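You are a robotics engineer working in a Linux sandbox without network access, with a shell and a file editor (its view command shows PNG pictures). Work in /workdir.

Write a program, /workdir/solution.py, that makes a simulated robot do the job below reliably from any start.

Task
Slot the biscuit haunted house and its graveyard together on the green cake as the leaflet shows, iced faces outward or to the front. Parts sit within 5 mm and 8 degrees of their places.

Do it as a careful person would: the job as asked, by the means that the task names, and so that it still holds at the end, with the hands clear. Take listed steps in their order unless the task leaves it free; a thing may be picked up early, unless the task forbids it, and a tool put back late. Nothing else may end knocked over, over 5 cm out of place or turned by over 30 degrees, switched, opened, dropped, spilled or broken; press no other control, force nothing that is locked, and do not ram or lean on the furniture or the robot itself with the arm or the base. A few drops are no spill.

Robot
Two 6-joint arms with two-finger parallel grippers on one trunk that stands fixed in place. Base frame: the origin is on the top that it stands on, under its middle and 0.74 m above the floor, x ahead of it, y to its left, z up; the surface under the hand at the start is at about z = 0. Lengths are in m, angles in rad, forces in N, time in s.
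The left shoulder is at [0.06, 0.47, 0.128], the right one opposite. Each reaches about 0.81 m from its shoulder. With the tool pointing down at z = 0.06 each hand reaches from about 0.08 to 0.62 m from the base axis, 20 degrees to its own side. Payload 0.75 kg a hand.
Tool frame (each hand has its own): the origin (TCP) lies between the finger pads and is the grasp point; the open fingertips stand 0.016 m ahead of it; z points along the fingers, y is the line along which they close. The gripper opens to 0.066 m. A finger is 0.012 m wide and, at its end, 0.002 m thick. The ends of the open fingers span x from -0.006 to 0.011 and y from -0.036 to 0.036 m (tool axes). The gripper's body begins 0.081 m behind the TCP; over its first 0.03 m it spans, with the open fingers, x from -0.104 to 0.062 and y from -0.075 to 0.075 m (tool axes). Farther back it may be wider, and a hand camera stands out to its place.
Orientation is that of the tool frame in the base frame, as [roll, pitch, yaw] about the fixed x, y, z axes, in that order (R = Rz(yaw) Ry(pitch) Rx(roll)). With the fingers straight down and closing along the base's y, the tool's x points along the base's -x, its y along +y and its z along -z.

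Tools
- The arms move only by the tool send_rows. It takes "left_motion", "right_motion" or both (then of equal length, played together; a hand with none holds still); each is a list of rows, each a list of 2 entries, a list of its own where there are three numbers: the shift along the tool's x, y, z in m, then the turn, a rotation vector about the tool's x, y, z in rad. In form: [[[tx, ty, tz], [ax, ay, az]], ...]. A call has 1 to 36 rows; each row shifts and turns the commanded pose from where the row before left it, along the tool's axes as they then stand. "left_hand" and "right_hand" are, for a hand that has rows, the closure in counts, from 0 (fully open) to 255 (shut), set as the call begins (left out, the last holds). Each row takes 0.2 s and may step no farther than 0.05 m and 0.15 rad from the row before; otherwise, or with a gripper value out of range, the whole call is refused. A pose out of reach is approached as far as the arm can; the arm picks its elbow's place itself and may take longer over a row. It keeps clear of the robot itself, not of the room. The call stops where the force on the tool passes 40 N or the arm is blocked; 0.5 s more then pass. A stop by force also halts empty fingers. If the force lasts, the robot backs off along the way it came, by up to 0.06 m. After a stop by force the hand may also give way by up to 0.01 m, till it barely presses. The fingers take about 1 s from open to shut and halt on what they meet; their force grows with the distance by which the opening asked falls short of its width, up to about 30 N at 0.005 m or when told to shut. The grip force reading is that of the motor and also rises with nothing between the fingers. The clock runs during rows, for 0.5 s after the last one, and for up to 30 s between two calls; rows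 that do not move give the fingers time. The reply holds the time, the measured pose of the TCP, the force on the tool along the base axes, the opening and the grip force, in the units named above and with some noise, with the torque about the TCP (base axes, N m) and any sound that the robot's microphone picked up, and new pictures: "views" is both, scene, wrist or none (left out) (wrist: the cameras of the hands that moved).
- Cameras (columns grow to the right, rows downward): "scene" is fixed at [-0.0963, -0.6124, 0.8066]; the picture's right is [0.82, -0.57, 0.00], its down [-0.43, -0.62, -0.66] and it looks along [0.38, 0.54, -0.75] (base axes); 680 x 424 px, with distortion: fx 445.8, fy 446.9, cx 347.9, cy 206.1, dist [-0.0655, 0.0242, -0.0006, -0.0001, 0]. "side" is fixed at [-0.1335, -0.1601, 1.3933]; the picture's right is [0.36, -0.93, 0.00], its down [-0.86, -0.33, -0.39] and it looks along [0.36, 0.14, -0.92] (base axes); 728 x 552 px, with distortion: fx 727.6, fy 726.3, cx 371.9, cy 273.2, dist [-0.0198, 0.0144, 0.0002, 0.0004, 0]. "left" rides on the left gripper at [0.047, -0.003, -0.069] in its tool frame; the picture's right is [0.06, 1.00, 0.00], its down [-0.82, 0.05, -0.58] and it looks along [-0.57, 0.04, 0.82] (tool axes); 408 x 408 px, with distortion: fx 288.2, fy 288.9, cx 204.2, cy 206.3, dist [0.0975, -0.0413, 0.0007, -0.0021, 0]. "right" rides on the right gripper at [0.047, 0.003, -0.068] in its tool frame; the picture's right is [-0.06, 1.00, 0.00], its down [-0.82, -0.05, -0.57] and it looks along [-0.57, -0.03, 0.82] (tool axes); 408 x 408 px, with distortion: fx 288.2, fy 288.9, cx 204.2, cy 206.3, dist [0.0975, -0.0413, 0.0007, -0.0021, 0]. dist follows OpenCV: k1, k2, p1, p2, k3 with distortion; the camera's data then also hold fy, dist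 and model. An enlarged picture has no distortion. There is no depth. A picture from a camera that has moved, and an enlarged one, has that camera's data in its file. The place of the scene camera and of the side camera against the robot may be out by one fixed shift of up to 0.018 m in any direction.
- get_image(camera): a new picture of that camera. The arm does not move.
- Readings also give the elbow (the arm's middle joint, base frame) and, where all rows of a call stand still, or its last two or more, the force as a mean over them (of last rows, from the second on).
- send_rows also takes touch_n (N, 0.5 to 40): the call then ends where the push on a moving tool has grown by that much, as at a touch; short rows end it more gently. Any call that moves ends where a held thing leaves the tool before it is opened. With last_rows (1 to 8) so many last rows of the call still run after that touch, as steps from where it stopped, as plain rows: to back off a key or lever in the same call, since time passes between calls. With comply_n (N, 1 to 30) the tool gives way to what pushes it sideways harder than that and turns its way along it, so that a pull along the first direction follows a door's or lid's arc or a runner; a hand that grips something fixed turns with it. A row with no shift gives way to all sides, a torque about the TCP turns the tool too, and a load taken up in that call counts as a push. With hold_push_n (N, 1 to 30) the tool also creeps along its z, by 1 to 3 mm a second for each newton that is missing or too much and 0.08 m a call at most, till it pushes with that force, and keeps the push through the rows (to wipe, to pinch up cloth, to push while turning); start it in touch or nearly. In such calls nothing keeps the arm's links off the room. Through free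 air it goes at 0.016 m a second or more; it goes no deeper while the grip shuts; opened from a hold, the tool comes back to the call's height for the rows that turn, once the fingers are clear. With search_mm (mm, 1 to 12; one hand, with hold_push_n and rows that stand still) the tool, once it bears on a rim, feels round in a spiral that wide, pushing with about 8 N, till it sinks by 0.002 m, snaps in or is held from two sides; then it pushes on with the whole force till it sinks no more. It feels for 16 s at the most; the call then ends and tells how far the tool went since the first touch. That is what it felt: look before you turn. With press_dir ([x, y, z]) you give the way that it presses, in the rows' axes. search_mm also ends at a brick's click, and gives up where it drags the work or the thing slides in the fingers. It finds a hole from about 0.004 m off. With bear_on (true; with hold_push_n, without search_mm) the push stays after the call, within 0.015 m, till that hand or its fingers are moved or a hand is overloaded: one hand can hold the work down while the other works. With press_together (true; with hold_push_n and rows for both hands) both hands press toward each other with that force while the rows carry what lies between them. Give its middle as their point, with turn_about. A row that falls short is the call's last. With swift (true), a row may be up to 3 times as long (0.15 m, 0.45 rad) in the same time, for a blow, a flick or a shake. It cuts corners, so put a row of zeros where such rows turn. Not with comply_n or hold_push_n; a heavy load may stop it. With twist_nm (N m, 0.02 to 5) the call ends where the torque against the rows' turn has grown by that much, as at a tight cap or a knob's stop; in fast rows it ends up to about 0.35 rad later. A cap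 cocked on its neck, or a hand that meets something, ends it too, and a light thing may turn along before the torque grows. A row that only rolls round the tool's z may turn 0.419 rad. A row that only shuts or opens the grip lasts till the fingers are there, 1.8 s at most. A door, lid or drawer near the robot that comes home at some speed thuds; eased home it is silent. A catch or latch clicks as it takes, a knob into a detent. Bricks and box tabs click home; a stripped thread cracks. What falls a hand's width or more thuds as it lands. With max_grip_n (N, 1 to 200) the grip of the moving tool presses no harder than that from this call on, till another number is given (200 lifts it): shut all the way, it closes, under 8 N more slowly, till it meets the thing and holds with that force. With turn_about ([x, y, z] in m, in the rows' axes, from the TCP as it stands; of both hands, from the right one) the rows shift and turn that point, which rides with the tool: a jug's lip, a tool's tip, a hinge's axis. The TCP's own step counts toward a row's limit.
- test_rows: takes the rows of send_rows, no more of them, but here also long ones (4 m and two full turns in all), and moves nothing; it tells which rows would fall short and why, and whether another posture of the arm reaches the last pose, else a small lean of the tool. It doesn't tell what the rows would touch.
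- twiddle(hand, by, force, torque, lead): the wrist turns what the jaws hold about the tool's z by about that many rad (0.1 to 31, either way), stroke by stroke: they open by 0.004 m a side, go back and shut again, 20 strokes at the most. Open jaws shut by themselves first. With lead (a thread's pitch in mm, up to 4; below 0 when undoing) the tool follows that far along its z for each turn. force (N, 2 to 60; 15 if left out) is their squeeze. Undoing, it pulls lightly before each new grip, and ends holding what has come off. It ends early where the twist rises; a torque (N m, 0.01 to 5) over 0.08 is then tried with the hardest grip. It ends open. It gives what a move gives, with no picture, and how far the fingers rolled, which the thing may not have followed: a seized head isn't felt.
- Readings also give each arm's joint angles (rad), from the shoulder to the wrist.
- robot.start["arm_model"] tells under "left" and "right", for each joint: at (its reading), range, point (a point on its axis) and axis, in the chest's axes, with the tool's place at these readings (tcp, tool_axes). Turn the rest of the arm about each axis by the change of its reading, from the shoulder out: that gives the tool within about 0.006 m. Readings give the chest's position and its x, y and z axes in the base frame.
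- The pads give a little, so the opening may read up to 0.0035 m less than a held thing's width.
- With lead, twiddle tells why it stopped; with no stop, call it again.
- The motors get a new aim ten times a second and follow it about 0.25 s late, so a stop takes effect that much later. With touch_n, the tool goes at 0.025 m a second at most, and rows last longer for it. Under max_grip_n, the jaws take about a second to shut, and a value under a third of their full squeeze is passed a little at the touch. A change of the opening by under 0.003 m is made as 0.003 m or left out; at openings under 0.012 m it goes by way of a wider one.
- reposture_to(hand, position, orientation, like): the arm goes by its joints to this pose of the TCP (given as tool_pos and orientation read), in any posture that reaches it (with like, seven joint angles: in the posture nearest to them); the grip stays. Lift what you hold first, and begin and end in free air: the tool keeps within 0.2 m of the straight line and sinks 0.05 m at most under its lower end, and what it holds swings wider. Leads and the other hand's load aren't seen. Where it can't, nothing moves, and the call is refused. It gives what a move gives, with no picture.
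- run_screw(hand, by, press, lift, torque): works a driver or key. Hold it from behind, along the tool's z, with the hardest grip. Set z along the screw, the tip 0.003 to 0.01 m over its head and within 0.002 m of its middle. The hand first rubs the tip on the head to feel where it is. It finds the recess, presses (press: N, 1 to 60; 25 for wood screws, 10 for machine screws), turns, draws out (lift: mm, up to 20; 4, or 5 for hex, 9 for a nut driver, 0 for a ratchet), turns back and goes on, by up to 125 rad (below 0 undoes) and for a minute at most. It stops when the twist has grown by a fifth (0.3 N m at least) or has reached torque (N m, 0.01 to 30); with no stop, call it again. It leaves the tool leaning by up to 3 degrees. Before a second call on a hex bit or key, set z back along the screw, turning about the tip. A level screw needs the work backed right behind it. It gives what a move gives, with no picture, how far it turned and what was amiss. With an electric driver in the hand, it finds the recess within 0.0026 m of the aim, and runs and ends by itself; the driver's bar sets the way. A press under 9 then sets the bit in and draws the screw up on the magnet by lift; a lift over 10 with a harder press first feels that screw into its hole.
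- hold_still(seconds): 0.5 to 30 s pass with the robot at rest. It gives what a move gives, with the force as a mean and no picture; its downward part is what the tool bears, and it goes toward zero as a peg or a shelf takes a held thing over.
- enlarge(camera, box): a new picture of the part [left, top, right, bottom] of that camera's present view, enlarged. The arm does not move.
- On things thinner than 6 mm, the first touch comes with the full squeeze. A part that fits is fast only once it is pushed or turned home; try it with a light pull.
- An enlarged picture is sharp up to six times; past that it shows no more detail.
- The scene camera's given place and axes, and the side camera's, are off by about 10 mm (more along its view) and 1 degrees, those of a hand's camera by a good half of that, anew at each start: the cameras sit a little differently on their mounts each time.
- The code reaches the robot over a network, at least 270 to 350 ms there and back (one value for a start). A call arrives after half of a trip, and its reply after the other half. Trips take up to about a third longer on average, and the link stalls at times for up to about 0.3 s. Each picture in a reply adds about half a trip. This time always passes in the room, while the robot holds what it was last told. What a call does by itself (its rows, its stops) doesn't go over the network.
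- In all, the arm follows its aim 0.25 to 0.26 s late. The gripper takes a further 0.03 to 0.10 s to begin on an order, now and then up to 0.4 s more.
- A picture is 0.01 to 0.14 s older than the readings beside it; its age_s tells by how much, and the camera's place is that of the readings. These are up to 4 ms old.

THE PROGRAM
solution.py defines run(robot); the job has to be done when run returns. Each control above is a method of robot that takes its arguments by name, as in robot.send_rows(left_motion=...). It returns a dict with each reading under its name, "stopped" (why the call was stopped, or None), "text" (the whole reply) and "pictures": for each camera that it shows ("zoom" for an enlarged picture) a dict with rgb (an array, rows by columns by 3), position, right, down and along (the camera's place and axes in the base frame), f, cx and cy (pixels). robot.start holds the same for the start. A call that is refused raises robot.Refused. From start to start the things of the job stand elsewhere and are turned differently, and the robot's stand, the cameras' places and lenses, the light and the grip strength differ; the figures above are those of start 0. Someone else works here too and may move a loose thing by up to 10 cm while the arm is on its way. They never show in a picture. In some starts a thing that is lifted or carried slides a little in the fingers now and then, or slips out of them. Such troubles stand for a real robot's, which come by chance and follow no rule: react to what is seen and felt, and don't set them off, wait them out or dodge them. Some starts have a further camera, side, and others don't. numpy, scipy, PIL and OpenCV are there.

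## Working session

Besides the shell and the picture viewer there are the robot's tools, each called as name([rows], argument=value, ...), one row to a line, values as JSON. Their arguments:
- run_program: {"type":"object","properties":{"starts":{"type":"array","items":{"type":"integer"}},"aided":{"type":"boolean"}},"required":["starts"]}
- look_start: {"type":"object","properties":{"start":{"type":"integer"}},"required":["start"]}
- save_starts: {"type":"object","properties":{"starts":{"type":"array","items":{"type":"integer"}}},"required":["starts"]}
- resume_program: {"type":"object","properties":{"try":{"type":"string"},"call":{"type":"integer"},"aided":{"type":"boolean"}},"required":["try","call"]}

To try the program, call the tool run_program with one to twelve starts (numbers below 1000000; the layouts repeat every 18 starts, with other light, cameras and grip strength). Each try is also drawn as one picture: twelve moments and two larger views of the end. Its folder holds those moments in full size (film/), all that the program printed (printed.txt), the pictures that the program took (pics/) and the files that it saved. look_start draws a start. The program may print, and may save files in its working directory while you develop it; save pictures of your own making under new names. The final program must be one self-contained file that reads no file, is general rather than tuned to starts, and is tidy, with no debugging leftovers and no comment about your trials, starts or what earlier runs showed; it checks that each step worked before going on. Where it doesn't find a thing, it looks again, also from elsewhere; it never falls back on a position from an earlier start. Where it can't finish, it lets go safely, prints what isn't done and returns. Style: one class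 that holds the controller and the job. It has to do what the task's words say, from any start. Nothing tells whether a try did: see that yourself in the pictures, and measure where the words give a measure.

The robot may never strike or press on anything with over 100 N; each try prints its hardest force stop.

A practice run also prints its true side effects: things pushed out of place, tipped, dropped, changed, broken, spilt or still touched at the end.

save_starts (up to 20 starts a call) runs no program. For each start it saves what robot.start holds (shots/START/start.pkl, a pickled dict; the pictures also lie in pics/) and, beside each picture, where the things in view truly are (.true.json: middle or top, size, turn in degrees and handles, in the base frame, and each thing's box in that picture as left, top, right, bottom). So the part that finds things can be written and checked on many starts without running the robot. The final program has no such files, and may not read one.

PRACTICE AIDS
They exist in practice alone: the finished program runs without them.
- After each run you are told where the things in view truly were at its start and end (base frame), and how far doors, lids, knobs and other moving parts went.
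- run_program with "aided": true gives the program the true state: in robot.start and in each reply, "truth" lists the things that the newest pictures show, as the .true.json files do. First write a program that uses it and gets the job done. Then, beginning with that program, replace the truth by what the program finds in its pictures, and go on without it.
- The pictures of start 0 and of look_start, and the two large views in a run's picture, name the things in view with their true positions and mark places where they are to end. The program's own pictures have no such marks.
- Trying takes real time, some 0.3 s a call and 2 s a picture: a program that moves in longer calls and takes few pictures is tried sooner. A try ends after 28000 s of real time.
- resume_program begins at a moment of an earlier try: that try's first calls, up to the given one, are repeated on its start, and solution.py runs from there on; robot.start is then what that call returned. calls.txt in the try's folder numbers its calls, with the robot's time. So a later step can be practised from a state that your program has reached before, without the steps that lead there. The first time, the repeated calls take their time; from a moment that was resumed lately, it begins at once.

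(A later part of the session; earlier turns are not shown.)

```bash
cd /workdir/dev && cat src/0_head* src/a_math* src/b_shapes*
```

```text
"""Builds the biscuit haunted house and its graveyard on the green cake.

The hands' cameras and joints are calibrated on the cake. Each part is then found by its edges,
pinched lightly, handed to the other arm if need be, and lowered into its place while the free
hand's camera watches.
"""
import math
import re
from types import SimpleNamespace as Record

import cv2
import numpy as np
from scipy.optimize import linear_sum_assignment
from scipy.sparse.csgraph import dijkstra
from scipy.spatial.transform import Rotation

MM = 0.001
DEG = math.pi / 180


# ---------------------------------------------------------------- rigid motions
# A pose is a 4 x 4 matrix. Most functions here also take stacks of poses or angles.

X, Y, Z = np.eye(3)
HERE = np.eye(4)


def length(v):
    return np.linalg.norm(v, axis=-1)


def unit(v):
    return v / (length(v)[..., None] + 1e-12)


def about(axis, angle):
    x, y, z = axis
    K = np.array([[0, -z, y], [z, 0, -x], [-y, x, 0]])
    angle = np.asarray(angle)[..., None, None]
    return np.eye(3) + np.sin(angle) * K + (1 - np.cos(angle)) * (K @ K)


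def turn(vector):
    return cv2.Rodrigues(np.asarray(vector, float))[0]


def turn_vector(R):
    s = 0.5 * np.array([R[2, 1] - R[1, 2], R[0, 2] - R[2, 0], R[1, 0] - R[0, 1]])
    sine, cosine = np.linalg.norm(s), 0.5 * (np.trace(R) - 1)
    if cosine < -0.99:
        return Rotation.from_matrix(R).as_rotvec()
    return s * np.arctan2(sine, cosine) / sine if sine > 1e-12 else s


def pose(position=(0, 0, 0), R=np.eye(3)):
    position = np.asarray(position, float)
    T = np.zeros(np.broadcast_shapes(position.shape[:-1], R.shape[:-2]) + (4, 4))
    T[..., :3, :3], T[..., :3, 3], T[..., 3, 3] = R, position, 1
    return T


def spin(axis, angle):
    return pose(R=about(axis, angle))


def flat_pose(x, y, z, yaw):
    return pose((x, y, z), about(Z, yaw))


def yaw_of(T):
    return np.arctan2(T[..., 1, 0], T[..., 0, 0])


def invert(T):
    R = T[..., :3, :3].swapaxes(-1, -2)
    return pose(-(R @ T[..., :3, 3:])[..., 0], R)


def apply(T, points):
    points = np.asarray(points, float)
    origin = T[..., None, :3, 3] if T.ndim > 2 and points.ndim > 1 else T[..., :3, 3]
    return points @ T[..., :3, :3].swapaxes(-1, -2) + origin


def twist(x):
    """The pose that shifts by x[:3] and turns by the rotation vector x[3:]."""
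    return pose(x[:3], turn(x[3:6]))


def untwist(T):
    return np.r_[T[:3, 3], turn_vector(T[:3, :3])]


def carried(T):
    """Takes a small shift and turn from the frame T to the frame in which T is given."""
    R = T[:3, :3]
    return np.block([[R, np.cross(np.eye(3), T[:3, 3]) @ R], [np.zeros((3, 3)), R]])


def shifted(T, by):
    return pose(by) @ T


def turned_at(point, motion):
    """The same turn, made about another point."""
    return pose(point) @ motion @ pose(-np.asarray(point))


def blend(A, B, t):
    R = A[:3, :3] @ turn(t * turn_vector(A[:3, :3].T @ B[:3, :3]))
    return pose(A[:3, 3] + t * (B[:3, 3] - A[:3, 3]), R)


def apart(A, B, point=(0, 0, 0)):
    """Distance (at a point that rides with them) and angle between two poses."""
    return length(apply(A, point) - apply(B, point)), length(turn_vector(A[:3, :3].T @ B[:3, :3]))


def short_of(value, wanted, scale):
    """A cost that is nil from the wanted value up, and one at a scale's length below it."""
    return (np.maximum(wanted - value, 0) / scale) ** 2


# ---------------------------------------------------------------- the arm

UPPER_ARM = np.array([0.05955, 0.0, 0.3])
KINK = math.atan2(UPPER_ARM[0], UPPER_ARM[2])
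FOREARM, HAND = 0.3, 0.1998
JOINT_LOW = np.array([-2.2, -1.4, 0.45, -2.6, 0.2, -3.05])
JOINT_HIGH = np.array([2.2, 1.22, 3.10, 2.6, 2.199, 3.05])
JOINT_SETS = np.array([[(k >> bit) & 1 for bit in range(6)] for k in range(1, 64)], float)
JOINT_TRAVEL = np.array([0.45, 0.4, 0.3, 0.15, 0.15, 0.08])
NUDGE_NOISE = 1e-3 * np.array([0.4, 1.5, 1.0, 0.5, 0.5, 0.5])
ARM_SPREAD = np.array([0.02, 0.02, 0.02, 0.06, 0.06, 0.06] + [0.005] * 6 + [0.002] * 3 + [0.005] * 2)
VIEW_SPREAD = np.array([0.2 * MM] * 3 + [0.0006] * 3)


def frames(q):
    """The poses of the upper arm, the forearm and the tool, seen from the shoulder."""
    upper = about(Z, q[..., 0]) @ about(Y, q[..., 1])
    fore = upper @ about(Y, q[..., 2])
    hand = fore @ about(Z, q[..., 3]) @ about(Y, q[..., 4]) @ about(Z, q[..., 5])
    elbow = upper @ UPPER_ARM
    return (pose(R=upper @ about(Y, KINK)), pose(elbow, fore),
            pose(elbow + FOREARM * fore[..., 2] + HAND * hand[..., 2], hand))


def chain(q):
    """The tool's pose, a point on each joint's axis, and the axes."""
    _, fore, T = frames(q)
    elbow, wrist, level = fore[:3, 3], apply(fore, FOREARM * Z), fore[:3, 1]
    axes = np.array([Z, level, level, fore[:3, 2], fore[:3, :3] @ about(Z, q[3])[:, 1], T[:3, 2]])
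    return T, np.array([np.zeros(3), np.zeros(3), elbow, wrist, wrist, wrist]), axes


def joints_for(T):
    """Joint angles (elbow up) for a tool pose seen from the shoulder; stretched if too far."""
    x, y, z = np.moveaxis(T[..., :3, 3] - HAND * T[..., :3, 2], -1, 0)
    upper = length(UPPER_ARM)
    c = np.clip((x * x + y * y + z * z - upper ** 2 - FOREARM ** 2) / (2 * upper * FOREARM), -1, 1)
    waist, bend = np.arctan2(y, x), np.arccos(c)
    lean = np.arctan2(np.hypot(x, y), z) - np.arctan2(FOREARM * np.sin(bend), upper + FOREARM * c)
    R = about(Y, -lean - bend) @ about(Z, -waist) @ T[..., :3, :3]
    return np.stack([waist, lean - KINK, bend + KINK, np.arctan2(R[..., 1, 2], R[..., 0, 2]),
                     np.arccos(np.clip(R[..., 2, 2], -1, 1)), np.arctan2(R[..., 2, 1], -R[..., 2, 0])], -1)


def jacobian(q, point=(0, 0, 0)):
    """How a point that rides with the tool moves, and how the tool turns, with each joint."""
    T, points, axes = chain(q)
    return np.vstack([np.cross(axes, apply(T, point) - points).T, axes.T])


def spare_travel(q):
    """How far the joint that is nearest to its limit can still go."""
    return np.minimum(q - JOINT_LOW, JOINT_HIGH - q).min(axis=-1)


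def rows_through(joints):
    """The rows of tool motion that lead from the first of some joint angles through the others."""
    poses = frames(np.array(joints))[2]
    return [untwist(step).round(7).reshape(2, 3).tolist() for step in invert(poses[:-1]) @ poses[1:]]


def eased(count):
    """Shares of a way, in steps that begin and end gently."""
    t = np.arange(1, count + 1) / count
    return t - 0.8 * np.sin(2 * math.pi * t) / (2 * math.pi)


def give(q):
    """How far a joint's aim lies from its angle at rest (sag under the arm's weight), and by how
    much more when it just moves (friction), rad."""
    T, points, axes = chain(q)
    masses = ((0.8, 2, 0.65 * points[2]), (0.75, 3, 0.4 * points[2] + 0.6 * points[3]),
              (0.9, 6, points[3] + 0.1 * T[:3, 2] - 0.015 * T[:3, 0]))
    torque = np.zeros(6)
    for mass, carried_by, centre in masses:
        lever, a = centre - points[:carried_by], axes[:carried_by]
        torque[:carried_by] += 9.81 * mass * (a[:, 1] * lever[:, 0] - a[:, 0] * lever[:, 1])
    sag = np.array([0.0, -2.0, -0.7, -7.0, -12.0, -20.0]) * torque
    friction = np.array([3.0, 4.5 + 1.7 * abs(torque[1]), 4.5, 3.0, 4.0, 3.0])
    return 1e-3 * sag, 1e-3 * friction


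# ---------------------------------------------------------------- shapes
# A shape is an outline in its own x-y plane, given a thickness along its z. A solid is a pair of
# a shape and its pose. What moves is also stood in for by balls: rows of centre and radius.

def rectangle(x0, x1, y0, y1, radius=0.0):
    """An anticlockwise outline, with round corners if a radius is given."""
    if not radius:
        return np.array([(x0, y0), (x1, y0), (x1, y1), (x0, y1)], float)
    centres = rectangle(x0 + radius, x1 - radius, y0 + radius, y1 - radius)
    angles = (np.arange(4)[:, None] + 2 + np.linspace(0, 1, 6)) * math.pi / 2
    return (centres[:, None] + radius * np.stack([np.cos(angles), np.sin(angles)], -1)).reshape(-1, 2)


def circle(x, y, radius, corners=16):
    angles = np.arange(corners) * 2 * math.pi / corners
    return np.c_[x + radius * np.cos(angles), y + radius * np.sin(angles)]


def mirrored(half):
    """The whole outline from its right half, which runs upward."""
    half = np.array(half, float)
    return np.vstack([half, half[half[:, 0] != 0][::-1] * (-1, 1)])


def along(outline, spacing):
    """Points spread along the sides of an outline, and the direction of each."""
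    points, ways = [], []
    for a, b in zip(outline, np.roll(outline, -1, axis=0)):
        count = max(1, round(length(b - a) / spacing))
        points += [a + (b - a) * (k + 0.5) / count for k in range(count)]
        ways += [unit(b - a)] * count
    return np.array(points), np.array(ways)


def rim(outline, z, slopes, spacing=4.0, crease=1.0, contour=1.0):
    """Edge samples round an outline (mm) at the height z. Each row holds the point, the edge's
    direction, the normals of the two faces that meet there (slopes: degrees from z outward),
    and how plainly the edge shows as a crease between them and as a contour."""
    points, ways = along(outline, spacing)
    one = np.ones(len(points))
    outward = np.c_[ways[:, 1], -ways[:, 0], 0 * one]
    normals = [math.cos(a * DEG) * Z + math.sin(a * DEG) * outward for a in slopes]
    return np.c_[points * MM, z * MM * one, ways, 0 * one, *normals, crease * one, contour * one]


def prism(outline, low, high, edges=None):
    """A shape from an outline and its reach along z, all in mm."""
    cell = max(0.5, np.ptp(outline, axis=0).max() / 400)
    corner = outline.min(axis=0) - 60
    size = np.ceil((outline.max(axis=0) + 60 - corner) / cell).astype(int)
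    solid = np.zeros(size[::-1], np.uint8)
    cv2.fillPoly(solid, [np.round((outline - corner) / cell * 16).astype(np.int32)], 1, shift=4)
    outside = cv2.distanceTransform(1 - solid, cv2.DIST_L2, cv2.DIST_MASK_PRECISE)
    inside = cv2.distanceTransform(solid, cv2.DIST_L2, cv2.DIST_MASK_PRECISE)
    box = np.array([[*outline.min(axis=0), low], [*outline.max(axis=0), high]]) * MM
    return Record(outline=outline * MM, box=box, middle=box.mean(axis=0), edges=edges, round=False,
                  field=(outside - np.maximum(inside - 1, 0)) * cell * MM, corner=corner * MM, cell=cell * MM)


def block(x0, x1, y0, y1, z0, z1):
    return prism(rectangle(x0, x1, y0, y1), z0, z1)


def balls_of(shape, size, extra=0.0):
    """Balls of about this size (mm) that fill a block, each grown by the extra."""
    counts = np.maximum(np.round((shape.box[1] - shape.box[0]) / (size * MM)), 1).astype(int)
    cell = (shape.box[1] - shape.box[0]) / counts
    centres = shape.box[0] + (np.indices(counts).reshape(3, -1).T + 0.5) * cell
    return np.c_[centres, np.full(len(centres), 0.36 * length(cell) + extra * MM)]


def moved_balls(T, balls):
    centres = apply(T, balls[:, :3])
    return np.concatenate([centres, np.broadcast_to(balls[:, 3:], centres.shape[:-1] + (1,))], -1)


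def from_outline(shape, points):
    """Signed distance of points from the outline, in the shape's x-y plane or, if the shape is
    round, in the plane through its y axis."""
    rows, columns = shape.field.shape
    x = np.hypot(points[..., 0], points[..., 2]) if shape.round else points[..., 0]
    u, v = (x - shape.corner[0]) / shape.cell, (points[..., 1] - shape.corner[1]) / shape.cell
    column, row = np.clip(u, 0, columns - 1), np.clip(v, 0, rows - 1)
    near = shape.field[(row + 0.5).astype(int), (column + 0.5).astype(int)]
    return near + np.hypot(u - column, v - row) * shape.cell


def room_of(balls, solids, enough=0.04):
    """For each set in a stack of balls, its least distance from the solids, up to enough."""
    least = np.full(len(balls), enough)
    if not len(balls):
        return least
    reach = balls[..., 3].max() + enough
    low, high = balls[..., :3].min(axis=(0, 1)), balls[..., :3].max(axis=(0, 1))
    flat = balls.reshape(-1, 4)
    for shape, T in solids:
        middle, half = apply(T, shape.middle), abs(T[:3, :3]) @ (shape.box[1] - shape.middle) + reach
        if np.any(middle - half > high) or np.any(middle + half < low):
            continue
        near = np.flatnonzero(abs(flat[:, 0] - middle[0]) < half[0])
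        for k in (2, 1):
            near = near[abs(flat[near, k] - middle[k]) < half[k]]
        local = (flat[near, :3] - T[:3, 3]) @ T[:3, :3]
        side = from_outline(shape, local)
        deep = np.maximum(shape.box[0, 2] - local[:, 2], local[:, 2] - shape.box[1, 2])
        gap = np.where((side > 0) & (deep > 0), np.hypot(side, deep), np.maximum(side, deep))
        np.minimum.at(least, near // balls.shape[1], gap - flat[near, 3])
    return least


def hidden(solids, eye, points, grow=0.0):
    """Which points lie behind one of the solids, seen from the eye (or each from its own)."""
    result = np.zeros(len(points), bool)
    for shape, T in solids:
        start = (points - T[:3, 3]) @ T[:3, :3]
        ray = (eye - points) @ T[:3, :3] + 1e-12
        a, b = (shape.box[0] - grow - start) / ray, (shape.box[1] + grow - start) / ray
        enter = np.maximum(np.minimum(a, b).max(axis=1), 0)
        leave = np.minimum(np.maximum(a, b).min(axis=1), 1)
        hit = np.flatnonzero((leave > enter) & ~result)
        if len(hit):
            t = enter[hit, None] + (leave - enter)[hit, None] * np.linspace(0, 1, 14)
            inside = from_outline(shape, start[hit, None] + t[..., None] * ray[hit, None])
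            result[hit] = inside.min(axis=1) < grow
    return result
```

```bash
cd /workdir/dev && cat src/c_vision* src/d_kit*
```

```text
# ---------------------------------------------------------------- pictures

EDGE_NOISE, EDGE_SAMPLES = 0.6, 40
TABLE_X, TABLE_Y = (-0.1, 0.75), (-0.75, 0.75)


def make_view(picture):
    """A picture with its lens and the camera's pose, as they are given."""
    u, _, v = np.linalg.svd(np.array([picture["right"], picture["down"], picture["along"]]).T)
    return Record(rgb=np.asarray(picture["rgb"], np.float32), pose=pose(picture["position"], u @ v), vague=[],
                  focal=np.array([picture["f"], picture.get("fy", picture["f"])]),
                  centre=np.array([picture["cx"], picture["cy"]]) - 0.5,
                  dist=np.array(picture.get("dist", np.zeros(5)), float))


def project(view, points):
    local = (points - view.pose[:3, 3]) @ view.pose[:3, :3]
    depth = np.maximum(local[..., 2], 1e-3)
    x, y = local[..., 0] / depth, local[..., 1] / depth
    if view.dist.any():
        k1, k2, p1, p2 = view.dist[:4]
        r2 = np.minimum(x * x + y * y, 1.5)
        radial = 1 + r2 * (k1 + k2 * r2)
        x, y = (x * radial + 2 * p1 * x * y + p2 * (r2 + 2 * x * x),
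                y * radial + 2 * p2 * x * y + p1 * (r2 + 2 * y * y))
    return np.stack([x, y], -1) * view.focal + view.centre


def rays(view, pixels):
    """The directions in which the camera sees these pixels."""
    K = np.array([[view.focal[0], 0, view.centre[0]], [0, view.focal[1], view.centre[1]], [0, 0, 1]])
    flat = cv2.undistortPoints(np.array(pixels, float).reshape(-1, 1, 2), K, view.dist)[:, 0]
    return unit(np.c_[flat, np.ones(len(flat))] @ view.pose[:3, :3].T)


def in_picture(view, pixels, border=3):
    return ((pixels > border) & (pixels < np.array(view.rgb.shape[1::-1]) - 1 - border)).all(axis=-1)


def sample(image, pixels, border=cv2.BORDER_REPLICATE):
    """The image's values at a two-dimensional array of pixel places."""
    return cv2.remap(image, pixels.astype(np.float32), None, cv2.INTER_LINEAR, borderMode=border)


def greenness(rgb):
    return (rgb[..., 1] - 0.25 * rgb[..., 0] - 0.75 * rgb[..., 2]) / (rgb.sum(axis=-1) / 3 + 30) \
        - 1.5 * np.maximum(rgb[..., 0] - rgb[..., 1], 0) / (rgb.sum(axis=-1) / 3 + 30)


def from_above(view, image, height, cell=4 * MM):
    """The image laid on the level plane at this height; rows run along x, columns along y."""
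    x, y = np.meshgrid(np.arange(*TABLE_X, cell), np.arange(*TABLE_Y, cell), indexing="ij")
    ground = np.stack([x, y, np.full_like(x, height)], -1)
    return sample(image, project(view, ground), cv2.BORDER_CONSTANT), ground


def match_slab(mask, ground, shape, yaws):
    """The level pose at which a slab's top best covers the mask, with a bare band round it."""
    cell = ground[1, 0, 0] - ground[0, 0, 0]
    half = int(np.linalg.norm(shape.outline, axis=1).max() / cell) + 8
    steps = np.arange(-half, half + 1) * cell
    around = np.stack([*np.meshgrid(steps, steps, indexing="ij"), np.zeros((len(steps),) * 2)], -1)
    best = (-np.inf, None)
    for yaw in yaws:
        edge = from_outline(shape, around @ about(Z, yaw))
        stencil = ((edge < 0) - 1.0 * ((edge > 4 * MM) & (edge < 20 * MM))) / (edge < 0).sum()
        score = cv2.filter2D(mask, -1, stencil.astype(np.float32), borderType=cv2.BORDER_CONSTANT)
        spot = np.unravel_index(score.argmax(), score.shape)
        if score[spot] > best[0]:
            best = (score[spot], flat_pose(*ground[spot], yaw))
    return best


def orange_spots(view):
    """Where lone orange patches of the pumpkin's size lie on the level of its middle, best first."""
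    red, green, blue = np.moveaxis(view.rgb, -1, 0)
    radius = np.hypot(*np.mgrid[-17:18, -17:18]) * 2
    disc, ring, score = radius < 14, (radius > 24) & (radius < 34), 0
    for most_blue, most_green in ((0.5, 0.76), (0.7, 0.87)):
        orange = (blue < most_blue * red - 10) & (green < most_green * red) & (green > 0.3 * red)
        mask, ground = from_above(view, np.float32(orange), 25 * MM, 2 * MM)
        score = np.maximum(score, cv2.filter2D(mask, -1, np.float32(disc / disc.sum() - 1.3 * ring / ring.sum())))
    count, labels = cv2.connectedComponents(np.uint8(score > 0.4))
    patches = sorted([labels == k for k in range(1, count)], key=lambda patch: -score[patch].max())
    return [np.average(ground[patch], axis=0, weights=score[patch] - 0.4) for patch in patches]


def crossing(views, points):
    """Where the lines of sight to these points come nearest, and how far they miss it."""
    eyes = np.array([view.pose[:3, 3] for view in views])
    across = np.eye(3) - np.einsum("ki,kj->kij", *[unit(points - eyes)] * 2)
    point = np.linalg.solve(across.sum(axis=0), np.einsum("kij,kj->i", across, eyes))
    return point, length(np.einsum("kij,kj->ki", across, point - eyes)).max()


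# ---------------------------------------------------------------- fitting edges

def round_contour(shape, eye):
    """The sides of a round shape's stalks and the contour of its body, which move with the eye."""
    side = unit(np.cross(Y, eye))
    stalks = [np.r_[sign * radius * side + y * Y, Y, 1] for sign in (-1, 1) for radius, y in shape.stalks]
    axes, ring = np.array([side, np.cross(unit((eye - shape.centre) / shape.radii), side)]), circle(0, 0, 1, 40)
    body = np.c_[shape.centre + ring @ axes * shape.radii, unit(ring[:, ::-1] * (-1, 1) @ axes * shape.radii)]
    return np.vstack([stalks, np.c_[body, np.full(len(body), 0.4)]])


def facing_edges(shape, eye):
    """Rows of point, direction and weight for the edges that face an eye in the shape's frame."""
    edges = shape.edges
    sight = unit(eye - edges[:, :3])
    one, other = (edges[:, 6:9] * sight).sum(axis=1), (edges[:, 9:12] * sight).sum(axis=1)
    weight = np.where(np.minimum(one, other) < 0, edges[:, 13], edges[:, 12])
    keep = (np.maximum(one, other) > 0.05) & (weight > 0) & (abs((edges[:, 3:6] * sight).sum(axis=1)) < 0.97)
    facing = np.c_[edges[:, :6], weight][keep]
    return np.vstack([facing, round_contour(shape, eye)]) if shape.round else facing


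def visible_edges(view, members, T, solids=()):
    """The edge samples of some solids that the camera should see, in the frame T: points,
    directions, weights. Other solids hide what is behind them, the view's vague ones with a margin."""
    eye, rows = view.pose[:3, 3], []
    for shape, U in members:
        edges = facing_edges(shape, apply(invert(U), eye))
        rows.append(np.c_[apply(U, edges[:, :3]), edges[:, 3:6] @ U[:3, :3].T, edges[:, 6]])
    edges = np.vstack(rows)
    edges = edges[in_picture(view, project(view, edges[:, :3]))]
    edges = edges[~hidden(solids, eye, edges[:, :3], -0.7 * MM)]
    edges = edges[~hidden(view.vague, eye, edges[:, :3], 1.5 * MM)]
    return apply(invert(T), edges[:, :3]), edges[:, 3:6] @ T[:3, :3], edges[:, 6]


def edge_normals(view, points, ways):
    """Where edge samples fall in the picture, and the normal of each there."""
    pixels = project(view, points)
    tangent = unit(project(view, points + 1e-4 * ways) - pixels)
    return pixels, np.c_[-tangent[:, 1], tangent[:, 0]]


def stressed(rgb):
    """Colours, with their hue counting for more than their brightness."""
    return 1.6 * rgb - rgb.mean(axis=-1, keepdims=True)


def tones(view):
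    """The picture on a scale where a step counts alike in light and in shade."""
    if not hasattr(view, "tones"):
        view.tones = stressed(np.log(view.rgb + 25)).astype(np.float32)
    return view.tones


def edge_maps(view, blur):
    """For each of eight directions, how clearly an edge with that normal passes each pixel."""
    image = cv2.GaussianBlur(tones(view), (0, 0), 0.9)
    gx, gy = [np.atleast_3d(cv2.Sobel(image, cv2.CV_32F, 1 - k, k, scale=1 / 8)) for k in (0, 1)]
    xx, xy, yy = (gx * gx).sum(axis=2), (gx * gy).sum(axis=2), (gy * gy).sum(axis=2)
    total = xx + yy + 1e-9
    maps = []
    for angle in np.arange(8) * math.pi / 8:
        c, s = math.cos(angle), math.sin(angle)
        share = (c * c * xx + 2 * c * s * xy + s * s * yy) / total
        maps.append(cv2.GaussianBlur((share * share) ** 2 * total / (total + 0.03 ** 2), (0, 0), blur))
    return np.array(maps)


def evidence(view, maps, placed, ways, weight, shifts):
    """How well some edge samples lie on a picture's edges when they are moved by each shift."""
    _, normal = edge_normals(view, placed, ways)
    bins = np.round(np.arctan2(normal[:, 1], normal[:, 0]) * 8 / math.pi).astype(int) % 8
    pixels = project(view, placed + shifts[:, None])
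    inside = in_picture(view, pixels, 0)
    pixels = (pixels * inside[..., None] + 0.5).astype(int)
    return (maps[bins, pixels[..., 1], pixels[..., 0]] * inside) @ weight


def search(sights, poses, shifts, blur):
    """The best of all poses, each moved by all shifts. A sight is a view and edge samples."""
    score = np.zeros((len(poses), len(shifts)))
    for view, edges in sights:
        maps, every = edge_maps(view, blur), max(1, len(edges[0]) // 100)
        points, ways, weight = [a[::every] for a in edges]
        for k, T in enumerate(poses if len(points) else ()):
            score[k] += evidence(view, maps, apply(T, points), ways @ T[:3, :3].T, weight * every, shifts)
    k, n = np.unravel_index(score.argmax(), score.shape)
    return shifted(poses[k], shifts[n])


def likeliest(views, shape, poses, shifts, solids):
    """Like search, for poses that show different edges: those that are missing count against one."""
    score = np.zeros((len(poses), len(shifts)))
    for view in views:
        maps = edge_maps(view, 0.9 * MM * view.focal[0] / length(view.pose[:3, 3] - poses[0, :3, 3])) - 0.1
        for k, T in enumerate(poses):
            score[k] += evidence(view, maps, *visible_edges(view, [(shape, T)], HERE, solids + [(shape, T)]), shifts)
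    k, n = np.unravel_index(score.argmax(), score.shape)
    return shifted(poses[k], shifts[n])


def leanings(widest, step):
    """Turns that lean the y axis every way, in even steps up to an angle."""
    return np.array([spin(about(Y, heading) @ X, tilt) for tilt in np.arange(0, widest, step)
                     for heading in np.linspace(0, 2 * math.pi, 1 + int(2 * math.pi * math.sin(tilt) / step), False)])


def grid(*spans):
    """All sums of one multiple of each step; a span is (step vector, multiples either way)."""
    points = np.zeros((1, 3))
    for step, count in spans:
        points = (points[:, None] + np.arange(-count, count + 1)[:, None] * step).reshape(-1, 3)
    return points


def nearest_edges(view, pixels, normal, reach):
    """How far along each normal the picture's edge lies (pixels), and how strong it is."""
    steps = np.arange(-reach - 1.5, reach + 1.51, 0.5)
    tangent = normal[:, ::-1] * (1, -1)
    line = pixels[:, None] + steps[:, None] * normal[:, None]
    profile = sum(sample(view.rgb, line + k * tangent[:, None]) for k in (-1, 0, 1)) / 3
    change = profile[:, 2:] - profile[:, :-2]
    level = profile[:, 1:-1] + 25
    slope, contrast = length(stressed(change)), length(stressed(change / level))[:, 1:-1]
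    before, here, after = slope[:, :-2], slope[:, 1:-1], slope[:, 2:]
    steps = steps[2:-2]
    peaks = (here >= before) & (here >= after)
    pick = np.argmax(peaks * contrast / (contrast + 0.1) * np.exp(-0.5 * (steps / reach) ** 2), axis=1)
    a, b, c, strength, found = [v[np.arange(len(pick)), pick] for v in (before, here, after, contrast, peaks)]
    return steps[pick] + 0.25 * (a - c) / np.minimum(a - 2 * b + c, -1e-9) * found, strength * found


def refine(sights, T, spread, reaches=(5, 4, 3, 2, 2), prior=None):
    """Moves a shape's pose till its edges lie on those of the pictures. A sight is (view, edge
    samples); spread is how far the pose may be from the prior, along and about its own axes.
    Gives the pose, the share of the edges found, and the information about the pose."""
    prior = T if prior is None else prior
    stiffness = np.diag(1 / np.asarray(spread, float) ** 2)
    sights = [(view, edges) for view, edges in sights if len(edges[0]) >= 4]
    if not sights:
        return Record(pose=T, support=0.0, count=0, information=np.zeros((6, 6)))
    for reach in reaches:
        rows = []
        for view, (points, ways, weight) in sights:
            pixels, normal = edge_normals(view, apply(T, points), ways @ T[:3, :3].T)
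            offset, strength = nearest_edges(view, pixels, normal, reach)
            slopes = [((project(view, apply(T @ twist(1e-5 * e), points)) - pixels) * normal).sum(axis=1)
                      for e in np.eye(6)]
            clear = strength ** 2 / (strength ** 2 + 0.03 ** 2) * in_picture(view, pixels)
            worth = np.full(len(clear), min(1, EDGE_SAMPLES / weight.sum()) / EDGE_NOISE ** 2)
            rows.append(np.c_[np.array(slopes).T / 1e-5, offset, weight, clear, worth])
        J, (offset, weight, clear, worth) = np.vstack(rows)[:, :6], np.vstack(rows)[:, 6:].T
        drift, step = untwist(invert(prior) @ T), np.zeros(6)
        for scale in (reach / 2, reach / 3, reach / 4, reach / 4):
            trust = weight * clear * worth / (1 + ((offset - J @ step) / scale) ** 2) ** 2
            information = J.T @ (trust[:, None] * J)
            step = np.linalg.solve(information + stiffness, J.T @ (trust * offset) - stiffness @ drift)
        T = T @ twist(step)
    support = weight @ (clear * (abs(offset - J @ step) < 1.0)) / weight.sum()
    return Record(pose=T, support=support, count=len(weight), information=information)


# ---------------------------------------------------------------- the kit (mm)
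# The cake's frame lies on its top, in the middle of the house: x to the back, y to the left.
# A rack's lies on the table, under its gable. A part's lies at its foot: y up, z out of the icing.

CAKE_TOP = 21.5 * MM
CAKE_MIDDLE = np.array([-40, -45, 0]) * MM
SLOTS = [(50, 0, 7.6, 60.6), (-50, 0, 7.6, 60.6), (0, 48, 50.6, 7.6), (0, -48, 50.6, 7.6),
         (12, -145, 7.6, 36.6), (-70, -107, 7.6, 24.6), (-70, -167, 7.6, 24.6), (-122, -140, 7.6, 24.6),
         (-92, 55, 7.6, 24.6), (-134, 63, 7.6, 44.6), (-134, -63, 7.6, 44.6)]
PEG_HOLE = (-94, -50)
UPRIGHT = pose(R=np.array([-Y, Z, -X]).T)


def cake_shape():
    """The cake. Its outline, slots and hole are chamfered; a path of low stones lies on it."""
    edges = []
    for z, back, slopes, crease in ((-1.5, 0, (45, 90), 1.0), (0, 1.5, (0, 45), 0.0)):
        edges.append(rim(rectangle(back - 150, 70 - back, back - 200, 110 - back, 12 - back), z, slopes, 12, 0.3 * crease))
        edges.append(rim(circle(*PEG_HOLE, 4.5 + back, 10)[::-1], z, slopes, crease=crease))
        for x, y, deep, wide in SLOTS:
            a, b = deep / 2 + back, wide / 2 + back
            edges.append(rim(rectangle(x - a, x + a, y - b, y + b)[::-1], z, slopes, crease=crease))
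    for k in range(4):
        for radius, z, slopes in ((7.3, 1, (0, 50)), (8.2, 0, (180, 50))):
            edges.append(rim(circle(-68 - 22 * k, 3 if k % 2 else -3, radius, 12), z, slopes, crease=0))
    return prism(rectangle(-150, 70, -200, 110, 12), -CAKE_TOP / MM, 0, np.vstack(edges))


def rack_shape():
    outline = rectangle(-242, 22, -120, 120, 9)
    return prism(outline, 0, 22, rim(outline, 22, (0, 90), 12, crease=0.2, contour=0.6))


def biscuit(half):
    """A biscuit's shape, with its balls, its area and its centre of mass."""
    outline = mirrored(half)
    shape = prism(outline, -3.5, 3.5, np.vstack([rim(outline, 3.2, (0, 90), 2.5, crease=0.2),
                                                 rim(outline, -3.2, (180, 90), 2.5, crease=0.2)]))
    points = np.vstack([outline, along(outline, 14)[0]]) * MM
    shape.balls = np.c_[points, np.zeros(len(points)), np.full(len(points), 3.5 * MM)]
    shape.marks = shape.balls[:, :3]
    moments = cv2.moments(outline.astype(np.float32))
    shape.area, shape.centre = moments["m00"] * MM ** 2, moments["m01"] / moments["m00"] * MM * Y
    return shape


def pumpkin():
    """A ribbed body with a peg and a stem. Its fixed edges are the rings at their ends."""
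    body = [(15.5 * math.cos(a), 28 + 12 * math.sin(a)) for a in np.arange(-75, 76, 15) * DEG]
    shape = biscuit([(3, 0), (4, 1), *body, (2.3, 40), (1.9, 45)])
    shape.box[:, 2], shape.round, shape.centre = (-22 * MM, 22 * MM), True, 28 * MM * Y
    rings = np.vstack([rim(circle(0, 0, radius, 10), height, slopes, crease=crease) for radius, height, slopes, crease in
                       ((3.2, 0, (180, 135), 0.2), (4, 1, (135, 90), 0), (4, 16.4, (90, 170), 1),
                        (2.3, 39.8, (90, 0), 1), (1.9, 45, (0, 90), 0.2))])
    shape.edges = np.c_[(rings[:, :12].reshape(-1, 3) @ about(X, 90 * DEG)).reshape(-1, 12), rings[:, 12:]]
    shape.stalks = np.array([(4, y) for y in np.arange(2, 16, 1.5)] + [(2.2, 41), (2.1, 42.5), (2, 44)]) * MM
    shape.radii = np.array([15.5, 12, 15.5]) * MM
    shape.balls = np.array([(0, 4, 0, 5), (0, 12, 0, 5), (0, 28, 0, 16), (0, 43, 0, 2)]) * MM
    shape.marks = np.array([(x, y, z) for radius, y in ((4, 0), (4, 4), (4, 8), (4, 12), (16, 28))
                            for x, z in circle(0, 0, radius + 1, 6)] + [(0, 46, 0)]) * MM
    return shape


CAKE, RACK = cake_shape(), rack_shape()
GABLE = biscuit([(30, 0), (30, 16), (55, 16), (55, 64), (59.5, 66.2), (76.5, 80.3), (73, 84.3), (68.6, 83.4),
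                 (61.8, 77.3), (5.4, 144.5), (4, 142.5), (4, 129.5)])
BRANCHES = np.array([(25, 0), (14, 30), (27, 42), (42, 44), (40, 53), (26, 54), (32, 74), (23, 76), (14, 57), (12, 86)])
SHAPES = {
    "plain gable": GABLE,
    "house front": GABLE,
    "side wall": biscuit([(25, 0), (25, 16), (45.5, 16), (45.5, 82)]),
    "bat": biscuit([(44, 0), (46, 2), (46, 10), (54.6, 10), (54.6, 2), (56, 0), (64, 0), (64, 34), (52, 40),
                    (66, 56), (36.5, 68), (22.5, 54), (10.5, 52), (9, 70), (4, 62)]),
    "roof": biscuit([(43, 0), (45.3, 3), (45.3, 8), (55, 8), (55, 3), (57.2, 0), (68, 0), (68, 93)]),
    "split tree": biscuit([(18, 0), (18, 16), *(BRANCHES + (0, 16)), (6.2, 102), (4.2, 98.5), (4.1, 51.8)]),
    "pointed tree": biscuit([(4.1, 36), (4.2, 2.8), (6.1, 0), *BRANCHES, (0, 98)]),
    "gravestone": biscuit([(12, 0), (12, 16), (16, 16), (16, 42), (14, 50), (8, 56), (0, 58)]),
    "ghost": biscuit([(12, 0), (12, 16), (18, 16), (14, 36), (22, 46), (13, 50), (12, 62), (6, 68), (0, 70)]),
    "fence": biscuit([(22, 0), (22, 16), (31, 16), (31, 42), (24.8, 51), (18.5, 42), (18.5, 33), (6.2, 33),
                      (6.2, 42), (0, 51)]),
    "pumpkin": pumpkin(),
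}
SEATS = {
    "left": [("house front", 0, 0), ("split tree", -75, 60), ("pointed tree", -75, -60),
             ("side wall", -150, 62), ("side wall", -150, -62), ("gravestone", -220, 96.4),
             ("gravestone", -220, 34.4), ("gravestone", -220, -27.6), ("ghost", -220, -91.6)],
    "right": [("plain gable", 0, 0), ("roof", -55, 0), ("roof", -110, 0), ("bat", -165, 0),
              ("fence", -220, 85), ("fence", -220, -8)],
}


def standing(x, y, z=-16, yaw=0, lean=0):
    """The pose of a part with its foot here; at no yaw its icing faces the front."""
    return flat_pose(x * MM, y * MM, z * MM, yaw * DEG) @ UPRIGHT @ spin(X, -lean * DEG)


def place(kind, poses, clear=55, mouth=16, skew=0, steeper=0, on=()):
    """Where a part goes: equally good poses, the lifts (mm) at which it is clear of all and at
    which it begins to engage, the yaw with which it comes down, how much steeper than it will
    lie it is set on its notches, and the kinds that carry it."""
    return Record(kind=kind, poses=poses, clear=clear * MM, mouth=mouth * MM, skew=skew * DEG, on=on,
                  release=pose(1.3 * MM * Z * bool(steeper)) @ turned_at(np.array([0, 8, 3.5]) * MM, spin(X, steeper * DEG)))


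GABLES = ("plain gable", "house front")
LEAFLET = [
    place("plain gable", [standing(50, 0)], clear=45),
    place("house front", [standing(-50, 0)], clear=45),
    place("side wall", [standing(0, 48, yaw=-90)], clear=115, skew=32),
    place("side wall", [standing(0, -48, yaw=90)], clear=115, skew=32),
    place("bat", [standing(0, 0, 103.5, yaw) for yaw in (90, -90)], mouth=25, on=GABLES),
    place("roof", [standing(0, 69.6, 57.4, -90, 40)], clear=40, mouth=10, steeper=30, on=GABLES),
    place("roof", [standing(0, -69.6, 57.4, 90, 40)], clear=40, mouth=10, steeper=30, on=GABLES),
    place("split tree", [standing(12, -145)]),
    place("pointed tree", [standing(12, -145, 0, yaw) for yaw in (90, -90)], 110, 86, on=("split tree",)),
    place("gravestone", [standing(-70, -107)]),
    place("gravestone", [standing(-70, -167)]),
    place("gravestone", [standing(-122, -140)]),
    place("pumpkin", [standing(*PEG_HOLE, yaw=yaw) for yaw in range(0, 360, 20)]),
    place("ghost", [standing(-92, 55)]),
    place("fence", [standing(-134, 63)]),
    place("fence", [standing(-134, -63)]),
]

# What the arms keep away from, in the cake's frame: the table, the walls of its corner, the
# leaning leaflet and the other things on the right.
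ROOM = [(block(-600, 400, -1200, 600, -150, -21.5), HERE), (block(-800, 400, 520, 700, -50, 900), HERE),
        (block(320, 500, -1200, 600, -50, 900), HERE),
        (prism(np.array([(98, -22), (320, -22), (320, 255), (262, 255)]), -215, 310), spin(X, 90 * DEG)),
        (block(30, 110, -660, -570, -22, 165), HERE), (block(-78, 0, -690, -612, -22, 110), HERE),
        (block(-170, 400, -1200, -685, -22, 110), HERE)]
RACK_ZONES = {"left": block(-250, 180, 150, 460, -22, 135), "right": block(-270, 200, -560, -220, -22, 135)}
```

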